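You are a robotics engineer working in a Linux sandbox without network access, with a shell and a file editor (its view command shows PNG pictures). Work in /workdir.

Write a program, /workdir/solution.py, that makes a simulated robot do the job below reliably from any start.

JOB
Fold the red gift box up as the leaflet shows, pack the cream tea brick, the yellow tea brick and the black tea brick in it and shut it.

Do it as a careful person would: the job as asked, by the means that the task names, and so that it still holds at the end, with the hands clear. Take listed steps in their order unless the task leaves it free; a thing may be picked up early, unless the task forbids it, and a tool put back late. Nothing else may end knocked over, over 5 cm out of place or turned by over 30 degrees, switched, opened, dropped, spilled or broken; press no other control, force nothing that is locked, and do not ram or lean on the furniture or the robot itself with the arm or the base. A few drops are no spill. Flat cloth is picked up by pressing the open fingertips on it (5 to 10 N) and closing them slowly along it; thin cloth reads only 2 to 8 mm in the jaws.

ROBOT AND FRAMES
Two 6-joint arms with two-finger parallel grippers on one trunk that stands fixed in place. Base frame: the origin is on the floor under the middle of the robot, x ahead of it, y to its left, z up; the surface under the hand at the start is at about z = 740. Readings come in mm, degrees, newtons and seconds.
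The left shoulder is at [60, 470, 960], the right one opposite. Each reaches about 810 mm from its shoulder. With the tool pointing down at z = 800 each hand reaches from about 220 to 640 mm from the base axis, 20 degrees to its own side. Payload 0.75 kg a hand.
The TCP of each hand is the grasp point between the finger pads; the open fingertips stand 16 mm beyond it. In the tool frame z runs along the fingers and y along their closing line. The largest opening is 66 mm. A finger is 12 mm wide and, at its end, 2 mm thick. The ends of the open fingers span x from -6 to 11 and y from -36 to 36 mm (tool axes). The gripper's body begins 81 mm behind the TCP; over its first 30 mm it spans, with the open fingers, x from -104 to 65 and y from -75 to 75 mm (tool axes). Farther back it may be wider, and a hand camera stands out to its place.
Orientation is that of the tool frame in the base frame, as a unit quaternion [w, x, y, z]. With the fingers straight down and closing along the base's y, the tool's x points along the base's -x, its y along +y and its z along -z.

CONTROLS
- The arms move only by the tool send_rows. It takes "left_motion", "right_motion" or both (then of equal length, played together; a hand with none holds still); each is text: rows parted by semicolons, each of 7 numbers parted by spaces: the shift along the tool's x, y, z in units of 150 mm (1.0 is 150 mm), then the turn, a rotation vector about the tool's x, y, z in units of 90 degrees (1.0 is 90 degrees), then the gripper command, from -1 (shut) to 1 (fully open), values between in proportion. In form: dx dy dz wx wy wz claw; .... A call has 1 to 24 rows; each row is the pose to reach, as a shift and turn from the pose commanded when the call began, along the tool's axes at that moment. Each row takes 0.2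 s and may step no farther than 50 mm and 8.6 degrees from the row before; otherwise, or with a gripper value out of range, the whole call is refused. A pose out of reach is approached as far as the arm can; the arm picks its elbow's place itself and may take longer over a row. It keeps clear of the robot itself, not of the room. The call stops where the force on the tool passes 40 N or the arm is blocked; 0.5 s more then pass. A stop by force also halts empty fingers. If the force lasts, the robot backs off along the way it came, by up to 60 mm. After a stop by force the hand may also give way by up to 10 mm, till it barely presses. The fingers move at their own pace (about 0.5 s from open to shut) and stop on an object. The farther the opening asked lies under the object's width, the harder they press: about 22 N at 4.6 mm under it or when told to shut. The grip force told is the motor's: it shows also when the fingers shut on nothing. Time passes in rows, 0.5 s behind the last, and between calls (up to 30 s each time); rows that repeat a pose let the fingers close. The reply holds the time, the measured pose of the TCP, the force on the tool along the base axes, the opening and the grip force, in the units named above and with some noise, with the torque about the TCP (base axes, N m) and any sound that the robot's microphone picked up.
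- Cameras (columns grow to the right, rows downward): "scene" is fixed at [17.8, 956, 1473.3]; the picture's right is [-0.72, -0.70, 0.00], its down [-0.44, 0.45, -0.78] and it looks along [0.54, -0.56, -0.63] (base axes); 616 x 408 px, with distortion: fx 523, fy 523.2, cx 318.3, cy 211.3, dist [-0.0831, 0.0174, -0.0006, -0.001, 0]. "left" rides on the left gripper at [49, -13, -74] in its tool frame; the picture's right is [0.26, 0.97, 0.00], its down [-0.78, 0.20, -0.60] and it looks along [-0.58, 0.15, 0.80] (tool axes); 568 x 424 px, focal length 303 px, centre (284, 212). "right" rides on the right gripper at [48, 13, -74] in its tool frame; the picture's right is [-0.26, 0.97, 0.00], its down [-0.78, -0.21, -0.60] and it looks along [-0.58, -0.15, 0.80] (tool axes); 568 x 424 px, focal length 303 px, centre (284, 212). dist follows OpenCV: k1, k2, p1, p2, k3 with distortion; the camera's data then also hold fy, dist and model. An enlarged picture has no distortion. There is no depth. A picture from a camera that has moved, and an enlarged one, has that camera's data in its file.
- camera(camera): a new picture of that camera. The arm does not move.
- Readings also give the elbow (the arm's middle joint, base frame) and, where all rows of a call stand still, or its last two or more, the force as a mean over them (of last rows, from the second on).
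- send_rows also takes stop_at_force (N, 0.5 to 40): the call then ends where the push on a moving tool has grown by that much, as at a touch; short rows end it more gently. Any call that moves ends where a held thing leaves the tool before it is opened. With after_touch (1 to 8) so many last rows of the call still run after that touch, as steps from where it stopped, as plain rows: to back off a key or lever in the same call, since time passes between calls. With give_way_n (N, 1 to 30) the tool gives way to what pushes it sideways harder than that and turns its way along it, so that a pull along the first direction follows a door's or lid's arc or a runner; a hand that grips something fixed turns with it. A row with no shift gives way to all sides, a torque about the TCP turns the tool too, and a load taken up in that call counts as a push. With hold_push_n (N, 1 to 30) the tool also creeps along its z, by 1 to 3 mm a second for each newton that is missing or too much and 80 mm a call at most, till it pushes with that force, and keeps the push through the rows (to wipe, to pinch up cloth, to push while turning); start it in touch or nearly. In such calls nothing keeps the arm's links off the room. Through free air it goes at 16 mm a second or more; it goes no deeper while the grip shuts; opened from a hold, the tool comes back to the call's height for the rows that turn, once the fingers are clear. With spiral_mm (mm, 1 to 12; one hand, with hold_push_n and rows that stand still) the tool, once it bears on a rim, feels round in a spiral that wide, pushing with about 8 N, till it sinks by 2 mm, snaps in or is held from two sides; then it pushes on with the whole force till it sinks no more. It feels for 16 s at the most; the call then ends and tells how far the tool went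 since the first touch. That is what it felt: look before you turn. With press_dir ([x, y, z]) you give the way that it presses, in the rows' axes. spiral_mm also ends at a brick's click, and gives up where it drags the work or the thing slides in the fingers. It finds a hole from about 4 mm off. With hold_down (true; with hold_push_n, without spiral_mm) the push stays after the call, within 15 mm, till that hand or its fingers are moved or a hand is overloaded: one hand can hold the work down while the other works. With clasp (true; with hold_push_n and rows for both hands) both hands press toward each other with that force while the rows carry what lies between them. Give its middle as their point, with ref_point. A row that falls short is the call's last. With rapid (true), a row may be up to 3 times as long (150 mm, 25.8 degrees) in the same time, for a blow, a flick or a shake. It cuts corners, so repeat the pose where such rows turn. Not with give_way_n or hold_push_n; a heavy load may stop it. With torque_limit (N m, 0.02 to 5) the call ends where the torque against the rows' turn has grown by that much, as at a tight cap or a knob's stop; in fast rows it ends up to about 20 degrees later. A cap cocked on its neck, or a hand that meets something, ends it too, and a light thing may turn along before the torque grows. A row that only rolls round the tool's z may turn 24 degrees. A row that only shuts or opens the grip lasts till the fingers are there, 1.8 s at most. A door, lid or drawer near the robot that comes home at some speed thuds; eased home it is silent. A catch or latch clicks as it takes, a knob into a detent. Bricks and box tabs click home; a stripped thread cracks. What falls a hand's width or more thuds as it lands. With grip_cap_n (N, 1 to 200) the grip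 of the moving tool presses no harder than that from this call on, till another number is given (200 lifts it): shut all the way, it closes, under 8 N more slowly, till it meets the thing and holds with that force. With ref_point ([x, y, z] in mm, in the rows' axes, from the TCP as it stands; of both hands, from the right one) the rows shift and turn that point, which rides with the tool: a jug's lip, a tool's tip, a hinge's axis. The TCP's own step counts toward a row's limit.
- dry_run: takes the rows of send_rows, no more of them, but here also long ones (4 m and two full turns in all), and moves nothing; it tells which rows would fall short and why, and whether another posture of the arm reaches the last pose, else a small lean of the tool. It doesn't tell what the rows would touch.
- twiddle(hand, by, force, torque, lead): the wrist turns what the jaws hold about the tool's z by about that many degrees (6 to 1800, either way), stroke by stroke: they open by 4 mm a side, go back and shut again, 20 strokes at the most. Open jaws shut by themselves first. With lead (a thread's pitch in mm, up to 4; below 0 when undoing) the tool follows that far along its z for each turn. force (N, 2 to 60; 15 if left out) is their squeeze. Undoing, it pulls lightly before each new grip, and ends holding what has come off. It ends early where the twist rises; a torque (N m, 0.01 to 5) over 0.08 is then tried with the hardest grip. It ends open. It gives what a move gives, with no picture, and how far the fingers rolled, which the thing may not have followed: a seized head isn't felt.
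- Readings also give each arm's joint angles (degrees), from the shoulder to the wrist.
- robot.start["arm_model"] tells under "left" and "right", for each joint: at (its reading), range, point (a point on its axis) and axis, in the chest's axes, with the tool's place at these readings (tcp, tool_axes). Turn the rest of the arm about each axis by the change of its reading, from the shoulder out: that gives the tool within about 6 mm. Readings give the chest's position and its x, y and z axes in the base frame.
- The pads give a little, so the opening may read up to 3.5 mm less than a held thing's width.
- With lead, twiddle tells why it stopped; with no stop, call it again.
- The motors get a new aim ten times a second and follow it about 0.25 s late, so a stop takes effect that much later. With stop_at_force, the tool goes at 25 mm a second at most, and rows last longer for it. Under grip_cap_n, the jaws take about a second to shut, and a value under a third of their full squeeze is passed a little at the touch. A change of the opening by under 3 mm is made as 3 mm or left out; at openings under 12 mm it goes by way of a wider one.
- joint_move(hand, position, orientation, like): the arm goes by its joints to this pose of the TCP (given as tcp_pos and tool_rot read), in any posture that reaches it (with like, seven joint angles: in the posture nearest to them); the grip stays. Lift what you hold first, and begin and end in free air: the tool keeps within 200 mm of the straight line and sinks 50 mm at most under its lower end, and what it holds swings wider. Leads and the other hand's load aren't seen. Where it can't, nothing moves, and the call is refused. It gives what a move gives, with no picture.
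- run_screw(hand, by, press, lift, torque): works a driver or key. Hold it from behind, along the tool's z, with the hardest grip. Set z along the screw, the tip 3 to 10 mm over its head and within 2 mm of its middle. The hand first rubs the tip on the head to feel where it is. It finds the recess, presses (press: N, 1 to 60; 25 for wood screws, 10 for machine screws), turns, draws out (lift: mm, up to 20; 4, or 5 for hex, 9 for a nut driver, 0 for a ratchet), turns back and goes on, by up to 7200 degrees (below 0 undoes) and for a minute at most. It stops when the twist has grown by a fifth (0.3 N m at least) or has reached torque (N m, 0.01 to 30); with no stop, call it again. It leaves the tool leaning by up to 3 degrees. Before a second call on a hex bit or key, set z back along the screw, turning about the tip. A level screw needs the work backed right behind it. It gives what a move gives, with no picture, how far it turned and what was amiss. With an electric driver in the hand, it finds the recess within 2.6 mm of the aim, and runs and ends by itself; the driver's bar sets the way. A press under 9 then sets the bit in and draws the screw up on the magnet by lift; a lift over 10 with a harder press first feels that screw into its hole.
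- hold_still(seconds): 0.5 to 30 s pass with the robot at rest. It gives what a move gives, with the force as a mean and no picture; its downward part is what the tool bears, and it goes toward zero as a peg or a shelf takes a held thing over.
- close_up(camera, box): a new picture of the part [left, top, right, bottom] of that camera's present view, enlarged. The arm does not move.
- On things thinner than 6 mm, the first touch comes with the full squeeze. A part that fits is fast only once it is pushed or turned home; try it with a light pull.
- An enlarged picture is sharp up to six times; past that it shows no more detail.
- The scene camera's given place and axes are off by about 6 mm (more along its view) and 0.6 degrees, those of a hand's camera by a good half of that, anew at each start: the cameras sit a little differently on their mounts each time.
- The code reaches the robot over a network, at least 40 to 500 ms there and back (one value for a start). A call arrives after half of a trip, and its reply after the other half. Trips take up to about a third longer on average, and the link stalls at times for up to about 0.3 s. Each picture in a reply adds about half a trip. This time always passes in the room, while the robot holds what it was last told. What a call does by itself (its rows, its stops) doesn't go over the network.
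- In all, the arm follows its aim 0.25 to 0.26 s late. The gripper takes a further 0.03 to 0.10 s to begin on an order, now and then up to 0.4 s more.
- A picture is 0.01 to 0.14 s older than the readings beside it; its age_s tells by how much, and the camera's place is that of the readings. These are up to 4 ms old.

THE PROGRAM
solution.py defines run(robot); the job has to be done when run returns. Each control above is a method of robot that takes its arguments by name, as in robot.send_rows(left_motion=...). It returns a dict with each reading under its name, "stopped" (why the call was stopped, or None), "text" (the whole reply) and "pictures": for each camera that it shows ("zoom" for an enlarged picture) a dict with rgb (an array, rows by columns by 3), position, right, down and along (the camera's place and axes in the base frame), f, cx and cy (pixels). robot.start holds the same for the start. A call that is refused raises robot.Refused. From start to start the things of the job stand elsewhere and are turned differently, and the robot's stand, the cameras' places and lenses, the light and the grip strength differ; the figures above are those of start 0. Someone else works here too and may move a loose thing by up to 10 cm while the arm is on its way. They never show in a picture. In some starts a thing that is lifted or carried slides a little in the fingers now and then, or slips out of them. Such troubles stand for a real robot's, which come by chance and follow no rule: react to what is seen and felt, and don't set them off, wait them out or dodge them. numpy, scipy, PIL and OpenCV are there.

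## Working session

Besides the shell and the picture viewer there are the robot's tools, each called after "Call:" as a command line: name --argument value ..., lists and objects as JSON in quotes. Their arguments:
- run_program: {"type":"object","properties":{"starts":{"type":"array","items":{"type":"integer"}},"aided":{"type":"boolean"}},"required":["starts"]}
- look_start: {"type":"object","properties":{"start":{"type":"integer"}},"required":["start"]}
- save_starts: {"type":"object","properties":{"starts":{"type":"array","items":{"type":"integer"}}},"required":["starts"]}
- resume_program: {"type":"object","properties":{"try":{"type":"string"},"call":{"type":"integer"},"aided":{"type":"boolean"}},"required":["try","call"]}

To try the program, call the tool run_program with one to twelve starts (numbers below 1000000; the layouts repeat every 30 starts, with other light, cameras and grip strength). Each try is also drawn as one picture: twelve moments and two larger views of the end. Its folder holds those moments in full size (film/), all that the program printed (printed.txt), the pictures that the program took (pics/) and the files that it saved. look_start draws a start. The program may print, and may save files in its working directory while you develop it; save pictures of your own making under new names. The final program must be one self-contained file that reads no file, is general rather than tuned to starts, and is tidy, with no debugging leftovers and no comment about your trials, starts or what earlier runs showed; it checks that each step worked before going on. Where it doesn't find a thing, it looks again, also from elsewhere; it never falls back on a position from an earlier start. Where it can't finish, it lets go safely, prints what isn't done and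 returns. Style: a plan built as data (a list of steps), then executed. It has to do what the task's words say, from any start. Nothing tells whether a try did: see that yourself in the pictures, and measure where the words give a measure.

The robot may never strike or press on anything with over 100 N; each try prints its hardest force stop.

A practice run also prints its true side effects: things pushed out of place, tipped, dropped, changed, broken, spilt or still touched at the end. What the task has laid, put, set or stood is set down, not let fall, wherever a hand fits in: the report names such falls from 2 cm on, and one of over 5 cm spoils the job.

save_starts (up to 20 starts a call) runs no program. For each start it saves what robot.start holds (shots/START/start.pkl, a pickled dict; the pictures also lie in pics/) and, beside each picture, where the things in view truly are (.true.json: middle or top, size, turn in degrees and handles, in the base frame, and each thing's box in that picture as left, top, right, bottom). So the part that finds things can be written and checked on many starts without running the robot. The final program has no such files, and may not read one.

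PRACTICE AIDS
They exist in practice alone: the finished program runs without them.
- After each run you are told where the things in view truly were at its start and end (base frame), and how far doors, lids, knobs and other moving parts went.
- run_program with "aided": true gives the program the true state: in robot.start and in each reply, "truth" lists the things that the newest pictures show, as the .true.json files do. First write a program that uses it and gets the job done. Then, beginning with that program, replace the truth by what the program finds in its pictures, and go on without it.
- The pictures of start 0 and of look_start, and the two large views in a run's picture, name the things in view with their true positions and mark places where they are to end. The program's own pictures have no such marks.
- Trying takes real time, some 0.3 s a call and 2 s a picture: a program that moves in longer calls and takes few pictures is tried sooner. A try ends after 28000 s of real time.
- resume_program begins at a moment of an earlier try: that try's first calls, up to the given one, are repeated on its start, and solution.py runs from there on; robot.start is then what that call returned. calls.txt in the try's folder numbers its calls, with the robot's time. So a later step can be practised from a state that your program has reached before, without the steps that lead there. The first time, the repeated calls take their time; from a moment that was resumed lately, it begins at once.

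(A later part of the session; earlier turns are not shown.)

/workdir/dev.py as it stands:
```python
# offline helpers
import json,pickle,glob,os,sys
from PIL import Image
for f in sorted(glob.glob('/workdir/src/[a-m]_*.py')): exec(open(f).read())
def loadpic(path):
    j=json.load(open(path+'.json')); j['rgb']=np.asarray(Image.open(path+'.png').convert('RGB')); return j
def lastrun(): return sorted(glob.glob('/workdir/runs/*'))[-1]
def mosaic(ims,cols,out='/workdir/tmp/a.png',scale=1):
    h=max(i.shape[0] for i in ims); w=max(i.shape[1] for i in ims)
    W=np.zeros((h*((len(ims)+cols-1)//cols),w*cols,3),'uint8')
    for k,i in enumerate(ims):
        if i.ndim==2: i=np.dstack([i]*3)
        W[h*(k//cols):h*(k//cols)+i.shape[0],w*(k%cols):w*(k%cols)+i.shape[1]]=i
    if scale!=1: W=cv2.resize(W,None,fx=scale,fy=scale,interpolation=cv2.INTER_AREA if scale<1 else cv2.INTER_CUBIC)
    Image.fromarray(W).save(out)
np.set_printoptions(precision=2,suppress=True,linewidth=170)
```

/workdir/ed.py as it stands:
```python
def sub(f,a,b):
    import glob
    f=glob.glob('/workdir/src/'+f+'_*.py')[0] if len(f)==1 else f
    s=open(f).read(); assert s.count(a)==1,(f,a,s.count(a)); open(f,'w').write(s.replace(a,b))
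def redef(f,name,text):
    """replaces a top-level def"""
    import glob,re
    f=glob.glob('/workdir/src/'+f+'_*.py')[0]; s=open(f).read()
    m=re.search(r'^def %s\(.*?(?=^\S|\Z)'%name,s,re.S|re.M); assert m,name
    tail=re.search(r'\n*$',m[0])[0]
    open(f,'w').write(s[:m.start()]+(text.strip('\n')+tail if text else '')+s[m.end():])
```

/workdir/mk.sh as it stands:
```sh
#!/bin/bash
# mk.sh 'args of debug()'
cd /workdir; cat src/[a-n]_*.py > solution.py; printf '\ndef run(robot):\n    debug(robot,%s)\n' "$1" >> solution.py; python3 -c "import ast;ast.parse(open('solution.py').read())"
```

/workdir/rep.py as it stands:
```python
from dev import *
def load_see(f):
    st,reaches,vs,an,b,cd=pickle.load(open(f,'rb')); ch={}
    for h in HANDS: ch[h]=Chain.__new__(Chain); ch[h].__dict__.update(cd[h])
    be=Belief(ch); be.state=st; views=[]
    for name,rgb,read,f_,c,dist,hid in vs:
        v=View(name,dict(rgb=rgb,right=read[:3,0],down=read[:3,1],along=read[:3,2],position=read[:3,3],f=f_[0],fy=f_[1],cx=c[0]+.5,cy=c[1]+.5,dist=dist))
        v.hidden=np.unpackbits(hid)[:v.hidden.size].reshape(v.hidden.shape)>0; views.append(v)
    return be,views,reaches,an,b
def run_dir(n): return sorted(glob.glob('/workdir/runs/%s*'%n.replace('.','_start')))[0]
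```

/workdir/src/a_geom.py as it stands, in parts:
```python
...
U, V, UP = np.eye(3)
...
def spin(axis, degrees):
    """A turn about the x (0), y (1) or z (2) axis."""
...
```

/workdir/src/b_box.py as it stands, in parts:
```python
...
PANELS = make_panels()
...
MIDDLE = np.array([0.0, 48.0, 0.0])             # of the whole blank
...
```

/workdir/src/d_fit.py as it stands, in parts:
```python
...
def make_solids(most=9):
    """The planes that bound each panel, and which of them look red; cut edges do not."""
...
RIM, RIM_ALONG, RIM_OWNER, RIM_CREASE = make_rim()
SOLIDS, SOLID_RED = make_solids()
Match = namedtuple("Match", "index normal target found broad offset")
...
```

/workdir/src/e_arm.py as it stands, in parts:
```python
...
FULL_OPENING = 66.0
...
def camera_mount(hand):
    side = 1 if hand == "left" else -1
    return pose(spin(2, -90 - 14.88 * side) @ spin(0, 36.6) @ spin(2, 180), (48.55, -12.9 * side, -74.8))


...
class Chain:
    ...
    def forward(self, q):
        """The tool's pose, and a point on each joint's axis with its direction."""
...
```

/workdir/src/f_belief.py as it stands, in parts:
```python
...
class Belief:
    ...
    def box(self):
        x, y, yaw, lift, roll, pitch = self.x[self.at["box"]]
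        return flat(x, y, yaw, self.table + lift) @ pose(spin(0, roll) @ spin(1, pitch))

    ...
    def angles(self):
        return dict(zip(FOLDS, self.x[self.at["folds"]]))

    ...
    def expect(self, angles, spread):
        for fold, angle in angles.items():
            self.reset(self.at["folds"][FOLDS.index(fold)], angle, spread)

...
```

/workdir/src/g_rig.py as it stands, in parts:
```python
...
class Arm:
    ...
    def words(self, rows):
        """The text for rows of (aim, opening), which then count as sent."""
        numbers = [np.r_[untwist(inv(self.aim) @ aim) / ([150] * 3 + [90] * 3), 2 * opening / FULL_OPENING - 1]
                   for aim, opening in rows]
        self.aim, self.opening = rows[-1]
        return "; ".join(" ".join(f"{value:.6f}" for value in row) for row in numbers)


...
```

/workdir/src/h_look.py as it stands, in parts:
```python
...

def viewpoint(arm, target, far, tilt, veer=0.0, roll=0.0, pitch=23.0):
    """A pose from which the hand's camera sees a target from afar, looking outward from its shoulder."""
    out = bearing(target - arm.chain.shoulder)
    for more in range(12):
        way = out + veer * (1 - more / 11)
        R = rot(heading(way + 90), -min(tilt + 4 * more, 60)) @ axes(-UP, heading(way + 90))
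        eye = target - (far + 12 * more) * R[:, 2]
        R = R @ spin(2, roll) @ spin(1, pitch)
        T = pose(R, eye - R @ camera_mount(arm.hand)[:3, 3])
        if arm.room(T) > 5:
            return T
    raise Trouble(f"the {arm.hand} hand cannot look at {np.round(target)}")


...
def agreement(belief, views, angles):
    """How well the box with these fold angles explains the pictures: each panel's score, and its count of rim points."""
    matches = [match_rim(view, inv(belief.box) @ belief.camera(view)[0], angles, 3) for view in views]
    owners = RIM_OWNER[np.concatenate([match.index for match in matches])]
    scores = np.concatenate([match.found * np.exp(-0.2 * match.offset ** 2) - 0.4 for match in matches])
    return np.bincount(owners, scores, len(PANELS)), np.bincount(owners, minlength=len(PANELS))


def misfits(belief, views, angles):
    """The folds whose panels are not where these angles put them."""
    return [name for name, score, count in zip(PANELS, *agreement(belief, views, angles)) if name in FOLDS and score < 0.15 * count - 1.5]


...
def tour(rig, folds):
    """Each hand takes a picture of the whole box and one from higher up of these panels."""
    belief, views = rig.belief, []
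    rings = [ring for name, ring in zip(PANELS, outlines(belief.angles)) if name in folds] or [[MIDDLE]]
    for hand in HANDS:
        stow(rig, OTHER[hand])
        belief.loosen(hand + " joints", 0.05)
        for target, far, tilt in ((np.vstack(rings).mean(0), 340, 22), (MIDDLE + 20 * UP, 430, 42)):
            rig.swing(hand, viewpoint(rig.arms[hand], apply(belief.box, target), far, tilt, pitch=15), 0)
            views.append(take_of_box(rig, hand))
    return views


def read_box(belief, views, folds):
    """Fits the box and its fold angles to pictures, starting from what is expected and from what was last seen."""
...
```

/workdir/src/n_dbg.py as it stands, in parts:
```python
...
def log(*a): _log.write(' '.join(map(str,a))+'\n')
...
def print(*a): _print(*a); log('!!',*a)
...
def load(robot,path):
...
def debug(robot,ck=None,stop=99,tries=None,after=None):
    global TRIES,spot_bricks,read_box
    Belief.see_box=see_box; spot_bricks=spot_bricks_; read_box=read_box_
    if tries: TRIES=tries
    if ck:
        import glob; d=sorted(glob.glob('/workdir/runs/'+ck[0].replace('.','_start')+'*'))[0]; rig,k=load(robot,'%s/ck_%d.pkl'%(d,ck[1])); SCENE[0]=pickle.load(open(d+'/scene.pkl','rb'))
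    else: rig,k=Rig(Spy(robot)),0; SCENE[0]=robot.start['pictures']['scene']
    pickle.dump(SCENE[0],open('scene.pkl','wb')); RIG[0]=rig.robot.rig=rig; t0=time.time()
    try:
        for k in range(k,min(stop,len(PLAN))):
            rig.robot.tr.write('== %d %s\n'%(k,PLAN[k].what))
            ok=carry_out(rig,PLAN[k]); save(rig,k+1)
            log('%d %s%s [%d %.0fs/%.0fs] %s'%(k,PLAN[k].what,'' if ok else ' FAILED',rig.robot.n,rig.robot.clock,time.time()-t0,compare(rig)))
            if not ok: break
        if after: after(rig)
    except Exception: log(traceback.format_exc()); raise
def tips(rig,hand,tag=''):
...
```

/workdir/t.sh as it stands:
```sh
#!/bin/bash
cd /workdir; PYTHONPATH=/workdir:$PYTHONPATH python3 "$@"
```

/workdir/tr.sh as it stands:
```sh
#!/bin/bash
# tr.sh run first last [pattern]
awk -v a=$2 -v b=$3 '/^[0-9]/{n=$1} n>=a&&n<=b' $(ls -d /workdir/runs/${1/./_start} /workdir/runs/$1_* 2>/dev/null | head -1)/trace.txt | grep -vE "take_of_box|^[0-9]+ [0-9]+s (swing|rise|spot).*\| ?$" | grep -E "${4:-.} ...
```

```bash
cd /workdir && python3 - <<'E'
from ed import *
sub('h','def viewpoint(arm, target, far, tilt, veer=0.0, roll=0.0, pitch=23.0):','def viewpoint(arm, target, far, tilt, veer=0.0, roll=0.0):')
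sub('h','@ spin(1, pitch)','@ spin(1, 23)')
sub('h','(MIDDLE + 20 * UP, 430, 42)','(MIDDLE + 15 * UP, 450, 40)')
sub('h','far, tilt, pitch=15), 0)','far, tilt), FULL_OPENING)')
sub('d','''SOLIDS, SOLID_RED = make_solids()''','''RIM_SLIT = ~RIM_CREASE & (np.abs(np.abs(RIM[:, 0]) - 103) < 3) & (np.abs(RIM_ALONG[:, 1]) > 0.99)      # too dark to see from afar
SOLIDS, SOLID_RED = make_solids()''')
sub('h','''    owners = RIM_OWNER[np.concatenate([match.index for match in matches])]
    scores = np.concatenate([match.found * np.exp(-0.2 * match.offset ** 2) - 0.4 for match in matches])
    return np.bincount(owners, scores, len(PANELS)), np.bincount(owners, minlength=len(PANELS))''','''    match = Match(*map(np.concatenate, zip(*matches)))
    counts = match.broad | ~RIM_SLIT[match.index]
    scores = counts * (match.found * np.exp(-0.2 * match.offset ** 2) - 0.4)
    return [np.bincount(RIM_OWNER[match.index], weights, len(PANELS)) for weights in (scores, counts)]''')
sub('g','2 * opening / FULL_OPENING - 1]','min(2 * opening / FULL_OPENING - 1, 1)]')
sub('k','top=149','top=153')
sub('n','''    except Exception: log(traceback.format_exc()); raise''','''    except Exception: log(traceback.format_exc()[-900:])''')
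sub('n','''        import glob; d=sorted(glob.glob('/workdir/runs/'+ck[0].replace('.','_start')+'*'))[0]; rig,k=load''','''        import glob
        def dirof(c): return '/workdir/runs/'+c[0].replace('.','_start')
        def miss(c):
            r,_=load(None,'%s/ck_%d.pkl'%(dirof(c),c[1])); s=robot.start
            if 'right_tcp_pos' in s: return sum(np.linalg.norm(a.chain.forward(a.q)[0][:3,3]-s[h+'_tcp_pos']) for h,a in r.arms.items())
            return sum(np.linalg.norm((a.chain.forward(a.q)[0]@camera_mount(h))[:3,3]-s['pictures'][h]['position']) for h,a in r.arms.items() if h in s['pictures'])
        if isinstance(ck,list): log([round(miss(c),1) for c in ck]); ck=min(ck,key=miss)
        d=dirof(ck); rig,k=load''')
E
cat > tmp/h3.py <<'E'
# replays surveys: h3.py glob
from rep import *
import time
sh=lambda f:''.join(w[0] for w in f.split()) if ' ' in f else f
for f in sorted(sum((glob.glob('/workdir/runs/%s.pkl'%g) for g in sys.argv[1:]),[])):
    be,views,(folds,sv),an,b=load_see(f); be.surveyed=sv; t=time.time()
    if os.environ.get('FIX'):
        for k in ('front',): be.expect({k:an[k]},1); sv[k]=an[k]
    ok=read_box(be,views,folds)
    print(f[14:-4],ok,'%.0fs'%(time.time()-t),' '.join('%s=%.0f(%.0f)'%(sh(k),a,be.angles[k]) for k,a in an.items() if abs(a-be.angles[k])>2),[sh(k) for k in misfits(be,views,be.angles)])
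E
FIX=1 ./t.sh tmp/h3.py '079_start[23]/sur_*'
```

```text
079_start2/sur_0102 True 1s  []
079_start2/sur_0126 True 1s  []
079_start2/sur_0150 True 1s  []
079_start2/sur_0175 True 1s  []
079_start2/sur_0221 True 1s  []
079_start2/sur_0243 True 1s  []
079_start2/sur_0273 True 1s  []
079_start2/sur_0304 True 1s  []
079_start2/sur_0332 True 2s  []
079_start2/sur_0359 True 2s  []
079_start3/sur_0122 True 1s  []
079_start3/sur_0168 True 2s  []
079_start3/sur_0190 True 1s  []
079_start3/sur_0220 True 1s rs=10(8) []
079_start3/sur_0249 True 1s  []
079_start3/sur_0277 True 2s  []
079_start3/sur_0305 True 2s  []
```

```bash
cd /workdir && ./mk.sh 'tries=3' && cat > lg.sh <<'E'
#!/bin/bash
# lg.sh run [from step]: short logs of all starts of a run
for d in /workdir/runs/$1_start*; do echo "== ${d##*_start}"; awk -v f=${2:-0} '/^[0-9]+ /{if($1>=f||/FAILED/)print;next}{print}' $d/log.txt | grep -v "left the tool" | sed -E 's/ box \[[^]]*\] -?[0-9]+ err \[[^]]*\] -?[0-9.]+//; s/ the / /g; s/\/[0-9]+s\]/]/' | cut -c1-150; done
E
chmod +x lg.sh
```

```text
(no output)
```

Call:
run_program --starts '[4,5,6,7]' --aided true

```text
start 4: the program ran to its end; ended at 1713 s after 855 calls; force stops 0; side effects: none; picture: runs/080_start4/film.png
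truly, at the start (base frame, mm): red gift box middle [361.0, 93.0, 741.0], turned 20.0 degrees; tea brick middle [420.0, -109.0, 749.0], turned 86.0 degrees; red gift box inside top [360.0, 95.0, 743.0], turned 20.0 degrees; tea brick middle [320.0, -192.0, 749.0], turned 137.0 degrees; tea brick middle [551.0, -73.0, 749.0], turned 56.0 degrees; red gift box left front ear middle [273.0, -30.0, 741.0], turned to -0.0 degrees (shut 90.0, open 0.0); red gift box back wall middle [332.0, 172.0, 741.0], turned to -0.0 degrees (shut 90.0, open 0.0); red gift box inner wall middle [406.0, -35.0, 741.0], turned to -0.0 degrees (shut 90.0, open 0.0); red gift box wall top middle [398.0, -11.0, 741.0], turned to -0.0 degrees (shut 90.0, open 0.0); red gift box front wall middle [389.0, 14.0, 741.0], turned to -0.0 degrees (shut 90.0, open 0.0); red gift box lid middle [306.0, 247.0, 741.0], turned to -0.0 degrees (shut 90.0, open 0.0); red gift box left back ear middle [216.0, 130.0, 741.0], turned to 0.0 degrees (shut 90.0, open 0.0); red gift box left side middle [244.0, 51.0, 741.0], turned to 0.0 degrees (shut 90.0, open 0.0); red gift box right back ear middle [449.0, 213.0, 741.0], turned to 0.0 degrees (shut 90.0, open 0.0); red gift box right side middle [478.0, 135.0, 741.0], turned to 0.0 degrees (shut 90.0, open 0.0); red gift box left lid wing middle [198.0, 211.0, 741.0], turned to 0.0 degrees (shut 90.0, open 0.0)
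truly, at the end (base frame, mm): red gift box middle [405.0, -80.0, 741.0], turned 1.0 degrees; red gift box wall top middle [406.0, -139.0, 787.0], turned to 90.1 degrees (shut 90.0, open 0.0); red gift box left lid wing middle [308.0, -77.0, 770.0], turned to 89.2 degrees (shut 90.0, open 0.0); red gift box left side middle [304.0, -82.0, 764.0], turned to 89.9 degrees (shut 90.0, open 0.0); red gift box lid flap middle [406.0, -131.0, 768.0], turned to 86.4 degrees (shut 90.0, open 0.0); red gift box front wall middle [406.0, -142.0, 764.0], turned to 89.3 degrees (shut 90.0, open 0.0); red gift box inner wall middle [406.0, -135.0, 764.0], turned to 89.0 degrees (shut 90.0, open 0.0); red gift box lid middle [405.0, -73.0, 786.0], turned to 93.1 degrees (shut 90.0, open 0.0); red gift box back wall middle [404.0, -18.0, 764.0], turned to 87.2 degrees (shut 90.0, open 0.0); red gift box right side middle [507.0, -79.0, 764.0], turned to 90.4 degrees (shut 90.0, open 0.0); leaflet middle [751.0, 459.0, 873.0], turned -76.0 degrees
truly, parts that move: red gift box left front ear turns from 90 (shut) to 0 (open) degrees: -0 at the start, -68.6 to 135.5 on the way, 89.6 at the end; red gift box back wall turns from 90 (shut) to 0 (open) degrees: -0 at the start, -1.7 to 90.8 on the way, 87.2 at the end; red gift box inner wall turns from 90 (shut) to 0 (open) degrees: -0 at the start, -0 to 109.9 on the way, 89 at the end; red gift box wall top turns from 90 (shut) to 0 (open) degrees: -0 at the start, -0 to 98.1 on the way, 90.1 at the end; red gift box front wall turns from 90 (shut) to 0 (open) degrees: -0 at the start, -0 to 90.6 on the way, 89.3 at the end; red gift box lid turns from 90 (shut) to 0 (open) degrees: -0 at the start, -0 to 93.1 on the way, 93.1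 at the end; red gift box left back ear turns from 90 (shut) to 0 (open) degrees: 0 at the start, -68.6 to 172 on the way, 89.4 at the end; red gift box left side turns from 90 (shut) to 0 (open) degrees: 0 at the start, -1.9 to 157.9 on the way, 89.9 at the end

start 5: the program ran to its end; ended at 1800 s after 862 calls; force stops 0; side effects: none; picture: runs/080_start5/film.png
truly, at the start (base frame, mm): red gift box middle [376.0, 238.0, 741.0], turned -142.0 degrees; tea brick middle [429.0, -98.0, 749.0], turned 118.0 degrees; red gift box inside top [377.0, 237.0, 743.0], turned -142.0 degrees; tea brick middle [350.0, -234.0, 749.0], turned -53.0 degrees; tea brick middle [566.0, -131.0, 749.0], turned -164.0 degrees; red gift box right side middle [278.0, 162.0, 741.0], turned to 0.0 degrees (shut 90.0, open 0.0); red gift box right back ear middle [330.0, 96.0, 741.0], turned to 0.0 degrees (shut 90.0, open 0.0); red gift box right lid wing middle [389.0, 38.0, 741.0], turned to 0.0 degrees (shut 90.0, open 0.0); red gift box right front ear middle [225.0, 230.0, 741.0], turned to -0.0 degrees (shut 90.0, open 0.0); red gift box back wall middle [428.0, 172.0, 741.0], turned to -0.0 degrees (shut 90.0, open 0.0); red gift box front wall middle [324.0, 305.0, 741.0], turned to -0.0 degrees (shut 90.0, open 0.0); red gift box wall top middle [308.0, 325.0, 741.0], turned to -0.0 degrees (shut 90.0, open 0.0); red gift box lid middle [477.0, 110.0, 741.0], turned to -0.0 degrees (shut 90.0, open 0.0); red gift box inner wall middle [292.0, 345.0, 741.0], turned to -0.0 degrees (shut 90.0, open 0.0); red gift box lid flap middle [523.0, 51.0, 741.0], turned to 0.0 degrees (shut 90.0, open 0.0); red gift box left side middle [474.0, 315.0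, 741.0], turned to 0.0 degrees (shut 90.0, open 0.0)
truly, at the end (base frame, mm): red gift box middle [405.0, -79.0, 741.0], turned 1.0 degrees; red gift box wall top middle [407.0, -137.0, 787.0], turned to 90.3 degrees (shut 90.0, open 0.0); red gift box left lid wing middle [308.0, -76.0, 770.0], turned to 90.1 degrees (shut 90.0, open 0.0); red gift box left side middle [304.0, -81.0, 764.0], turned to 90.3 degrees (shut 90.0, open 0.0); red gift box lid flap middle [406.0, -129.0, 768.0], turned to 86.5 degrees (shut 90.0, open 0.0); red gift box front wall middle [407.0, -141.0, 764.0], turned to 89.3 degrees (shut 90.0, open 0.0); red gift box inner wall middle [407.0, -133.0, 764.0], turned to 88.8 degrees (shut 90.0, open 0.0); red gift box lid middle [405.0, -72.0, 786.0], turned to 93.0 degrees (shut 90.0, open 0.0); red gift box back wall middle [404.0, -16.0, 764.0], turned to 87.2 degrees (shut 90.0, open 0.0); red gift box right side middle [507.0, -77.0, 764.0], turned to 90.5 degrees (shut 90.0, open 0.0)
truly, parts that move: red gift box right side turns from 90 (shut) to 0 (open) degrees: 0 at the start, -1.5 to 152.7 on the way, 90.5 at the end; red gift box right back ear turns from 90 (shut) to 0 (open) degrees: 0 at the start, -49.7 to 172 on the way, 89.4 at the end; red gift box right lid wing turns from 90 (shut) to 0 (open) degrees: 0 at the start, 0 to 172 on the way, 93 at the end; red gift box right front ear turns from 90 (shut) to 0 (open) degrees: -0 at the start, -49.7 to 135.6 on the way, 89.6 at the end; red gift box back wall turns from 90 (shut) to 0 (open) degrees: -0 at the start, -2.3 to 90.8 on the way, 87.2 at the end; red gift box front wall turns from 90 (shut) to 0 (open) degrees: -0 at the start, -0 to 91 on the way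, 89.3 at the end; red gift box wall top turns from 90 (shut) to 0 (open) degrees: -0 at the start, -0 to 98.7 on the way, 90.3 at the end; red gift box lid turns from 90 (shut) to 0 (open) degrees: -0 at the start, -0 to 93 on the way, 93 at the end

start 6: the program ran to its end; ended at 1737 s after 931 calls; force stops 0; side effects: none; picture: runs/080_start6/film.png
truly, at the start (base frame, mm): red gift box middle [385.0, 167.0, 741.0], turned -95.0 degrees; tea brick middle [596.0, -43.0, 749.0], turned -177.0 degrees; red gift box inside top [387.0, 167.0, 743.0], turned -95.0 degrees; tea brick middle [402.0, -241.0, 749.0], turned -75.0 degrees; tea brick middle [617.0, -207.0, 749.0], turned -83.0 degrees; red gift box front wall middle [301.0, 174.0, 741.0], turned to -0.0 degrees (shut 90.0, open 0.0); red gift box wall top middle [276.0, 177.0, 741.0], turned to -0.0 degrees (shut 90.0, open 0.0); red gift box inner wall middle [250.0, 179.0, 741.0], turned to -0.0 degrees (shut 90.0, open 0.0); red gift box right front ear middle [287.0, 51.0, 741.0], turned to -0.0 degrees (shut 90.0, open 0.0); red gift box right side middle [374.0, 43.0, 741.0], turned to 0.0 degrees (shut 90.0, open 0.0); red gift box back wall middle [469.0, 159.0, 741.0], turned to -0.0 degrees (shut 90.0, open 0.0); red gift box left front ear middle [310.0, 298.0, 741.0], turned to -0.0 degrees (shut 90.0, open 0.0); red gift box left side middle [397.0, 290.0, 741.0], turned to 0.0 degrees (shut 90.0, open 0.0); red gift box right back ear middle [457.0, 36.0, 741.0], turned to 0.0 degrees (shut 90.0, open 0.0); red gift box left back ear middle [480.0, 282.0, 741.0], turned to 0.0 degrees (shut 90.0, open 0.0); red gift box lid middle [548.0, 152.0, 741.0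], turned to -0.0 degrees (shut 90.0, open 0.0)
truly, at the end (base frame, mm): red gift box middle [407.0, -74.0, 742.0], turned 1.0 degrees; tea brick middle [445.0, -293.0, 749.0], turned -171.0 degrees; red gift box inside top [407.0, -72.0, 743.0], turned 1.0 degrees; tea brick middle [334.0, -275.0, 749.0], turned 1.0 degrees; tea brick middle [407.0, -280.0, 760.0], turned -171.0 degrees; red gift box left side middle [305.0, -76.0, 764.0], turned to 89.4 degrees (shut 90.0, open 0.0); red gift box wall top middle [408.0, -132.0, 787.0], turned to 87.7 degrees (shut 90.0, open 0.0); red gift box front wall middle [408.0, -136.0, 764.0], turned to 89.4 degrees (shut 90.0, open 0.0); red gift box inner wall middle [408.0, -129.0, 765.0], turned to 91.4 degrees (shut 90.0, open 0.0); red gift box left back ear middle [329.0, -22.0, 764.0], turned to 100.6 degrees (shut 90.0, open 0.0); red gift box left lid wing middle [307.0, 44.0, 826.0], turned to 90.1 degrees (shut 90.0, open 0.0); red gift box back wall middle [405.0, 6.0, 755.0], turned to 35.9 degrees (shut 90.0, open 0.0); red gift box lid flap middle [404.0, 87.0, 877.0], turned to 48.6 degrees (shut 90.0, open 0.0); red gift box lid middle [404.0, 58.0, 814.0], turned to 18.0 degrees (shut 90.0, open 0.0); red gift box right side middle [508.0, -72.0, 764.0], turned to 89.9 degrees (shut 90.0, open 0.0); red gift box right back ear middle [482.0, -19.0, 764.0], turned to 100.5 degrees (shut 90.0, open 0.0)
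truly, parts that move: red gift box front wall turns from 90 (shut) to 0 (open) degrees: -0 at the start, -0 to 90.6 on the way, 89.4 at the end; red gift box wall top turns from 90 (shut) to 0 (open) degrees: -0 at the start, -0 to 98.4 on the way, 87.7 at the end; red gift box inner wall turns from 90 (shut) to 0 (open) degrees: -0 at the start, -0 to 109.2 on the way, 91.4 at the end; red gift box right front ear turns from 90 (shut) to 0 (open) degrees: -0 at the start, -42.7 to 136 on the way, 89.6 at the end; red gift box right side turns from 90 (shut) to 0 (open) degrees: 0 at the start, -0.6 to 150.9 on the way, 89.9 at the end; red gift box back wall turns from 90 (shut) to 0 (open) degrees: -0 at the start, -1.1 to 81.1 on the way, 35.9 at the end; red gift box left front ear turns from 90 (shut) to 0 (open) degrees: -0 at the start, -50.6 to 137.2 on the way, 89.6 at the end; red gift box left side turns from 90 (shut) to 0 (open) degrees: 0 at the start, -1 to 153 on the way, 89.4 at the end
lay the cream brick aside: the right hand does not hold what it should (opening 0 mm)
pack the cream brick: the cream brick is nowhere in sight
pack the cream brick: the cream brick is nowhere in sight
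pack the cream brick: the cream brick is nowhere in sight

start 7: the program ran to its end; ended at 2142 s after 918 calls; force stops 0; side effects: none; picture: runs/080_start7/film.png
truly, at the start (base frame, mm): red gift box middle [448.0, 174.0, 741.0], turned 41.0 degrees; tea brick middle [308.0, -1.0, 749.0], turned 122.0 degrees; red gift box inside top [447.0, 175.0, 743.0], turned 41.0 degrees; tea brick middle [486.0, -309.0, 749.0], turned 35.0 degrees; tea brick middle [477.0, -77.0, 749.0], turned -100.0 degrees; red gift box left side middle [354.0, 92.0, 741.0], turned to 0.0 degrees (shut 90.0, open 0.0); red gift box left back ear middle [299.0, 155.0, 741.0], turned to 0.0 degrees (shut 90.0, open 0.0); red gift box back wall middle [392.0, 237.0, 741.0], turned to -0.0 degrees (shut 90.0, open 0.0); red gift box left front ear middle [411.0, 27.0, 741.0], turned to -0.0 degrees (shut 90.0, open 0.0); red gift box front wall middle [503.0, 110.0, 741.0], turned to -0.0 degrees (shut 90.0, open 0.0); red gift box wall top middle [520.0, 91.0, 741.0], turned to -0.0 degrees (shut 90.0, open 0.0); red gift box left lid wing middle [253.0, 224.0, 741.0], turned to 0.0 degrees (shut 90.0, open 0.0); red gift box lid middle [341.0, 297.0, 741.0], turned to -0.0 degrees (shut 90.0, open 0.0); red gift box inner wall middle [537.0, 71.0, 741.0], turned to -0.0 degrees (shut 90.0, open 0.0); red gift box right side middle [541.0, 255.0, 741.0], turned to 0.0 degrees (shut 90.0, open 0.0); red gift box right back ear middle [486.0, 318.0, 741.0], turned to 0.0 degrees (shut 90.0, open 0.0)
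truly, at the end (base frame, mm): red gift box middle [401.0, -72.0, 741.0], turned 2.0 degrees; tea brick middle [343.0, -72.0, 752.0], turned -179.0 degrees; red gift box inside top [401.0, -71.0, 743.0], turned 2.0 degrees; tea brick middle [400.0, -72.0, 752.0], turned 2.0 degrees; tea brick middle [416.0, -271.0, 749.0], turned -180.0 degrees; red gift box left side middle [299.0, -75.0, 764.0], turned to 89.9 degrees (shut 90.0, open 0.0); red gift box wall top middle [402.0, -131.0, 786.0], turned to 91.3 degrees (shut 90.0, open 0.0); red gift box front wall middle [402.0, -134.0, 764.0], turned to 89.4 degrees (shut 90.0, open 0.0); red gift box inner wall middle [402.0, -127.0, 764.0], turned to 87.8 degrees (shut 90.0, open 0.0); red gift box left back ear middle [323.0, -21.0, 764.0], turned to 101.0 degrees (shut 90.0, open 0.0); red gift box left lid wing middle [301.0, 45.0, 825.0], turned to 91.2 degrees (shut 90.0, open 0.0); red gift box back wall middle [399.0, 8.0, 755.0], turned to 35.8 degrees (shut 90.0, open 0.0); red gift box lid flap middle [397.0, 87.0, 876.0], turned to 54.3 degrees (shut 90.0, open 0.0); red gift box lid middle [397.0, 59.0, 813.0], turned to 17.7 degrees (shut 90.0, open 0.0); red gift box right side middle [502.0, -70.0, 764.0], turned to 91.3 degrees (shut 90.0, open 0.0); red gift box right back ear middle [475.0, -17.0, 763.0], turned to 101.1 degrees (shut 90.0, open 0.0)
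truly, parts that move: red gift box left side turns from 90 (shut) to 0 (open) degrees: 0 at the start, -1.5 to 154.8 on the way, 89.9 at the end; red gift box left back ear turns from 90 (shut) to 0 (open) degrees: 0 at the start, -57.2 to 172 on the way, 101 at the end; red gift box back wall turns from 90 (shut) to 0 (open) degrees: -0 at the start, -1.3 to 81.3 on the way, 35.8 at the end; red gift box left front ear turns from 90 (shut) to 0 (open) degrees: -0 at the start, -57.2 to 136.8 on the way, 89.6 at the end; red gift box front wall turns from 90 (shut) to 0 (open) degrees: -0 at the start, -0 to 90.6 on the way, 89.4 at the end; red gift box wall top turns from 90 (shut) to 0 (open) degrees: -0 at the start, -0 to 97.7 on the way, 91.3 at the end; red gift box left lid wing turns from 90 (shut) to 0 (open) degrees: 0 at the start, 0 to 172 on the way, 91.2 at the end; red gift box lid turns from 90 (shut) to 0 (open) degrees: -0 at the start, -0 to 31.9 on the way, 17.7 at the end
pack the yellow brick: the yellow brick is nowhere in sight
pack the yellow brick: the yellow brick is nowhere in sight
pack the yellow brick: the yellow brick is nowhere in sight
```

```bash
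cd /workdir; ./lg.sh 080 3
```

```text
== 4
3 lay black brick aside [85 153s] 
4 calibrate arms at work place [159 302s] 
5 start left side [181 338s] ls=10(12)
6 start right side [203 377s] rs=11(9)
7 fold left side up [235 432s] ls=84(85) lfe=-32(-33) lbe=-32(-32)
8 fold right side up [268 487s] rs=83(83) rfe=-25(-25) rbe=-25(-25)
9 turn left front ear in [297 552s] lfe=74(74)
10 turn left back ear in [325 612s] lbe=75(75)
11 square left back ear [350 672s] lbe=101(102)
12 turn right front ear in [379 738s] rfe=75(76)
13 turn right back ear in [407 803s] rbe=75(75)
14 square right back ear [433 870s] rbe=96(97)
15 start front wall [481 963s] front=7(6) ls=86(86)
16 bend inner wall [505 1018s] top=53(54)
   [542] seat_tabs<roll_over ['heard: click, click']
17 lock front wall [557 1116s] front=89(89) top=89(53) inner=90(123) rs=90(90) rfe=90(90) ls=90(90) lfe=90(90)
18 start lid [605 1229s] top=89(41) inner=90(134) lid=6(5) rbe=95(98) lbe=101(104)
19 fold left wing up [636 1282s] front=89(92) top=89(41) inner=90(138) lw=91(90)
20 fold right wing up [669 1339s] top=89(42) inner=90(141) rbe=95(98) rw=94(93) lbe=101(104)
21 fold flap up [719 1437s] front=89(92) top=89(45) inner=90(141) flap=58(57)
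22 raise back wall [745 1500s] top=90(46) inner=89(141) back=35(34) lid=18(20)
23 pack cream brick [762 1546s] top=90(46) inner=89(141)
24 pack yellow brick [778 1570s] top=90(46) inner=89(141)
25 pack black brick [794 1594s] top=90(46) inner=89(141)
26 check bricks [798 1602s] top=90(46) inner=89(141)
27 tuck lid in [839 1664s] front=89(92) top=90(46) inner=89(141) back=87(88) lid=91(90) flap=88(89) rs=90(88) rbe=89(96) lbe=89(101)
28 press lid flush [855 1713s] front=89(92) top=90(46) inner=89(140) lid=93(91) flap=86(89) rbe=89(96) lbe=89(100)
== 5
3 lay black brick aside [95 174s] 
4 calibrate arms at work place [166 325s] 
5 start left side [188 366s] ls=10(11)
6 start right side [210 410s] rs=11(11)
7 fold left side up [243 473s] ls=85(86) lfe=-31(-31) lbe=-31(-31)
8 fold right side up [276 532s] rs=85(85) rfe=-27(-26) rbe=-27(-27)
9 turn left front ear in [305 603s] lfe=75(76)
10 turn left back ear in [333 669s] lbe=76(76)
11 square left back ear [358 730s] lbe=95(95)
12 turn right front ear in [387 801s] rfe=75(75)
13 turn right back ear in [415 868s] rbe=75(75)
14 square right back ear [440 937s] rbe=102(102)
15 start front wall [488 1038s] front=7(6)
16 bend inner wall [512 1092s] top=53(53)
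   [551] seat_tabs<roll_over ['heard: click, click']
17 lock front wall [566 1193s] front=89(89) top=89(51) inner=90(124) rs=90(90) rfe=90(87) ls=90(90) lfe=90(87)
18 start lid [614 1309s] top=89(42) inner=90(134) back=-2(-0) lid=6(4) rfe=90(87) rbe=101(104) lfe=90(87)
19 fold left wing up [644 1367s] front=89(92) top=89(41) inner=90(138) rfe=90(87) lfe=90(87) lw=92(91)
20 fold right wing up [675 1427s] front=89(92) top=89(41) inner=90(141) rfe=90(87) rw=95(94) lfe=90(87)
21 fold flap up [725 1532s] top=89(46) inner=90(141) flap=54(53) rfe=90(87) lfe=90(87)
22 raise back wall [751 1594s] top=90(47) inner=89(140) back=36(35) lid=18(19) rfe=90(87) lfe=90(87)
23 pack cream brick [768 1628s] top=90(47) inner=89(140) rfe=90(87) lfe=90(87)
24 pack yellow brick [784 1655s] top=90(47) inner=89(140) rfe=90(87) lfe=90(87)
25 pack black brick [800 1681s] top=90(47) inner=89(140) rfe=90(87) lfe=90(87)
26 check bricks [804 1690s] top=90(47) inner=89(140) rfe=90(87) lfe=90(87)
27 tuck lid in [846 1762s] top=90(47) inner=89(139) back=87(87) lid=92(91) flap=87(89) rfe=90(87) rbe=89(102) rw=93(93) lbe=89(94) lw=90(93)
28 press lid flush [862 1800s] top=90(47) inner=89(140) rfe=90(87) rbe=89(102) lbe=89(94)
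== 6
!! lay cream brick aside: right hand does not hold what it should (opening 0 mm)
3 lay black brick aside [129 211s] 
4 calibrate arms at work place [178 308s] 
5 start left side [200 343s] ls=11(11)
6 start right side [222 380s] rs=10(11)
7 fold left side up [256 435s] ls=82(83) lfe=-25(-25) lbe=-25(-26)
8 fold right side up [288 485s] rs=81(82) rfe=-21(-21) rbe=-22(-22)
9 turn left front ear in [317 549s] lfe=75(76)
10 turn left back ear in [345 609s] lbe=75(76)
11 square left back ear [370 668s] lbe=101(102)
12 turn right front ear in [399 731s] rfe=74(74)
13 turn right back ear in [427 790s] rbe=75(76)
14 square right back ear [453 852s] rbe=101(102)
15 start front wall [502 950s] front=7(6)
16 bend inner wall [526 996s] top=53(53)
   [567] seat_tabs<roll_over ['heard: click, click']
17 lock front wall [582 1086s] front=89(89) top=88(52) inner=92(123) rs=89(88) rfe=90(90) ls=89(90) lfe=90(87)
18 start lid [630 1190s] top=88(42) inner=92(135) lid=5(4) lfe=90(87)
19 fold left wing up [660 1240s] top=88(42) inner=92(139) lfe=90(87) lw=90(90)
20 fold right wing up [691 1292s] front=89(92) top=88(41) inner=92(142) rw=90(89) lfe=90(87)
21 fold flap up [740 1385s] top=88(44) inner=92(142) flap=49(48) lfe=90(87)
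22 raise back wall [766 1443s] top=88(46) inner=91(141) back=36(35) lid=18(19) rw=90(87) lfe=90(87)
!! pack cream brick: cream brick is nowhere in sight
!! pack cream brick: cream brick is nowhere in sight
!! pack cream brick: cream brick is nowhere in sight
23 pack cream brick FAILED [931 1737s] top=88(44) inner=91(142) rw=90(87) lfe=90(87)
== 7
3 lay black brick aside [92 194s] 
4 calibrate arms at work place [142 318s] 
5 start left side [164 360s] ls=10(10)
6 start right side [186 408s] rs=10(11)
7 fold left side up [219 475s] ls=86(86) lfe=-29(-29) lbe=-29(-30)
8 fold right side up [251 538s] rs=85(85) rfe=-26(-25) rbe=-26(-25)
9 turn left front ear in [280 613s] lfe=76(77)
10 turn left back ear in [308 685s] lbe=76(76)
11 square left back ear [333 758s] lbe=102(102)
12 turn right front ear in [362 839s] rfe=76(76)
13 turn right back ear in [390 917s] rbe=76(76)
14 square right back ear [415 995s] rbe=102(102)
15 start front wall [463 1119s] front=7(6)
16 bend inner wall [487 1186s] top=52(54)
   [526] seat_tabs<roll_over ['heard: click, click']
17 lock front wall [541 1305s] front=89(89) top=88(52) inner=91(120) rs=90(90) rfe=90(87) ls=90(90) lfe=90(87)
18 start lid [590 1430s] top=88(42) inner=91(132) lid=5(4) rfe=90(87) lfe=90(87)
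19 fold left wing up [620 1493s] front=89(92) top=88(41) inner=91(137) rfe=90(87) lfe=90(87) lw=91(90)
20 fold right wing up [650 1556s] front=89(92) top=88(41) inner=91(140) rfe=90(87) rw=95(95) lfe=90(87)
21 fold flap up [700 1672s] top=88(44) inner=91(141) flap=54(53) rfe=90(87) lfe=90(87)
22 raise back wall [726 1742s] top=91(44) inner=88(141) back=36(36) lid=18(17) rfe=90(87) lfe=90(87)
23 pack cream brick [743 1779s] top=91(44) inner=88(141) rfe=90(87) lfe=90(87)
!! pack yellow brick: yellow brick is nowhere in sight
!! pack yellow brick: yellow brick is nowhere in sight
!! pack yellow brick: yellow brick is nowhere in sight
24 pack yellow brick FAILED [918 2142s] top=91(41) inner=88(142) rfe=90(87) lfe=90(87)
```

```bash
cd /workdir && mkdir -p snap && cp -r src snap/080; ./tr.sh 080.6 28 129 | grep -v "^   spot $" | cut -c1-140; echo ....; ./tr.sh 080.6 767 785 | cut -c1-140; echo; ./tr.sh 080.7 727 765 | cut -c1-140
```

```text
   spot yellow [ 402. -238.] err [-0.5  2.5] 0; cream [596. -40.] err [-0.5  2.5] -1
   spot yellow [ 402. -238.] err [-0.5  2.5] 0; cream [596. -41.] err [-0.5  2. ] -1
   spot cream [595. -41.] err [-1.  2.] -1
   spot yellow [ 402. -238.] err [0.  2.5] 0; cream [596. -41.] err [0. 2.] -1
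   spot black [ 617. -204.] err [0.  2.5] 0
48 travel r[188 230 30] lag[1 0 -0] w0.0 | 
49 draw_near r[279 135 21] lag[0 2 -3] w0.0 | 
50 withdraw r[293 120 52] lag[1 1 0] w0.0 | 
   spot yellow [ 402. -238.] err [-0.5  2.5] 0; cream [ 488. -126.] err [-1.   1.5] 0
57 travel r[283 130 54] lag[0 0 -1] w65.9 | 
   spot cream [ 488. -126.] err [-1.  1.] -1
59 pick r[285 129 24] lag[-1 1 2] w59.0 | 
60 pick r[284 130 9] lag[0 0 -1] w59.0 | 
61 pick r[284 129 7] lag[-1 1 1] w43.2 | 
62 carry r[367 143 37] lag[64 8 1] w7.9 | 
63 anchor l[-246 -74 257] lag[0 0 0] w65.9 | 
64 anchor r[367 142 37] lag[0 0 -0] w0.0 | 
65 carry r[429 149 37] lag[2 2 1] w0.0 | 
66 withdraw r[433 150 106] lag[-2 1 2] w0.0 | 
68 let_go l[-246 -74 257] lag[0 0 0] w65.9 | 
   spot yellow [ 402. -238.] err [-0.5  2.5] 0; cream [ 487. -158.] err [-1.  2.] 0
74 travel r[316 131 53] lag[-1 1 -0] w65.9 | 
   spot cream [ 487. -158.] err [-1.5  2. ] 0
76 pick r[317 131 27] lag[-1 1 -1] w59.8 | 
77 pick r[317 130 8] lag[-2 2 -0] w59.8 | 
78 pick r[317 130 6] lag[-2 2 2] w43.2 | 
79 carry r[431 150 36] lag[0 1 2] w43.2 | 
80 lower r[432 149 6] lag[-1 2 2] w43.2 | 
81 let_loose r[432 149 6] lag[-1 2 2] w51.1 | 
82 let_loose r[432 150 61] lag[-1 1 2] w65.9 | 
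   spot cream [ 492. -274.] err [-0.5  1.5] 0
== 2 lay the yellow brick aside
87 travel r[402 54 54] lag[1 1 -1] w65.9 | 
   spot yellow [ 402. -239.] err [0.1 2.1] 0; cream [ 493. -276.] err [0.2 0.5] 0
89 pick r[403 55 26] lag[0 0 0] w59.0 | 
90 pick r[404 55 9] lag[-1 0 -1] w59.0 | 
91 pick r[405 54 7] lag[-1 1 1] w43.2 | 
92 carry r[445 -8 37] lag[1 0 1] w43.2 | 
93 lower r[446 -10 8] lag[0 1 -0] w43.2 | 
94 let_loose r[445 -9 8] lag[0 1 1] w51.1 | 
95 let_loose r[446 -10 61] lag[0 1 2] w65.9 | 
   spot yellow [ 334. -272.] err [-0.5  2.5] 0
== 3 lay the black brick aside
100 travel r[351 265 30] lag[-1 1 -0] w0.0 | 
101 draw_near r[417 154 19] lag[-1 1 -1] w0.0 | 
102 withdraw r[424 143 55] lag[-1 -1 1] w0.0 | 
   spot cream [ 442. -291.] err [-0.5  2. ] 0; black [ 498. -260.] err [-0.5  2. ] 0
110 travel r[416 152 54] lag[0 1 -1] w65.9 | 
   spot black [ 498. -260.] err [-1.   1.9] 0; cream [ 442. -291.] err [-1.3  1.7] 0
112 pick r[416 151 27] lag[0 2 -1] w59.8 | 
113 pick r[417 150 7] lag[-1 3 1] w59.8 | 
114 pick r[418 150 6] lag[-2 3 2] w43.2 | 
115 carry r[438 71 37] lag[0 0 1] w43.2 | 
116 lower r[436 74 17] lag[2 -3 -9] w43.6 | 
117 let_loose r[435 75 17] lag[3 -4 -9] w51.5 | 
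118 let_loose r[438 69 62] lag[1 2 1] w65.9 | 
   spot yellow [ 333. -273.] err [-1.  2.] 0; black [ 405. -278.] err [-2.   1.5] -1
== 4 calibrate the arms at the work place
....
770 travel r[ 35 -220 53] lag[-1 1 -1] w65.9 | 
   spot 
   spot 
   spot 
   spot yellow [ 331. -274.] err [-3.  1.] 0; black [ 402. -280.] err [-4.5  0.5] 0
   spot 

730 travel r[-70 -195 54] lag[0 1 -2] w66.0 | 
   spot cream [ 334. -275.] err [-2. -5.] -1; black [ 414. -278.] err [-2. -7.] -1
732 pick r[-72 -197 25] lag[0 1 0] w58.8 | 
733 pick r[-72 -198 7] lag[0 2 -0] w58.8 | 
734 pick r[-72 -198 6] lag[0 2 1] w43.5 | 
735 carry r[-52 0 68] lag[0 3 -1] w43.5 | 
736 grip_as_seen | 
   spot cream [350. -77.] err [ 1.5 -5.9] -0
   look r 20/22 [ 0.1 -0.  -0.1] d0.001
738 carry r[-52 0 65] lag[0 1 -1] w43.5 | 
739 lower r[-52 -1 9] lag[0 2 2] w43.5 | 
740 let_loose r[-52 -1 8] lag[0 2 3] w51.3 | 
741 let_loose r[-51 -1 63] lag[-1 2 3] w66.0 | 
   spot cream [351. -77.] err [ 0.9 -5.2] -0
== 24 pack the yellow brick
746 travel r[ 78 -239 54] lag[0 2 -1] w66.0 | 
   spot yellow [ 483. -316.] err [-3.1 -6.7] -1
748 pick r[ 77 -241 25] lag[-1 2 0] w58.8 | 
749 pick r[ 76 -241 8] lag[0 2 -1] w58.8 | 
750 pick r[ 76 -242 6] lag[0 3 1] w43.5 | 
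751 carry r[0 2 66] lag[0 1 1] w43.5 | 
752 grip_as_seen | 
   spot yellow [403. -74.] err [ 1. -6.] -1
   look r 43/49 [0.4 0.2 0.5] d0.003
754 carry r[0 2 62] lag[0 0 2] w43.5 | 
755 lower r[-1 -1 9] lag[1 2 2] w43.5 | 
756 let_loose r[-2 -2 9] lag[2 3 2] w51.3 | yaw=2
757 let_loose r[-1 -1 64] lag[1 2 2] w66.0 | 
   spot cream [401. -77.] err [ 1.2 -4.9] -1
   spot black [ 415. -276.] err [-1.  -5.5] 0; cream [401. -76.] err [ 1.  -3.5] -2
```

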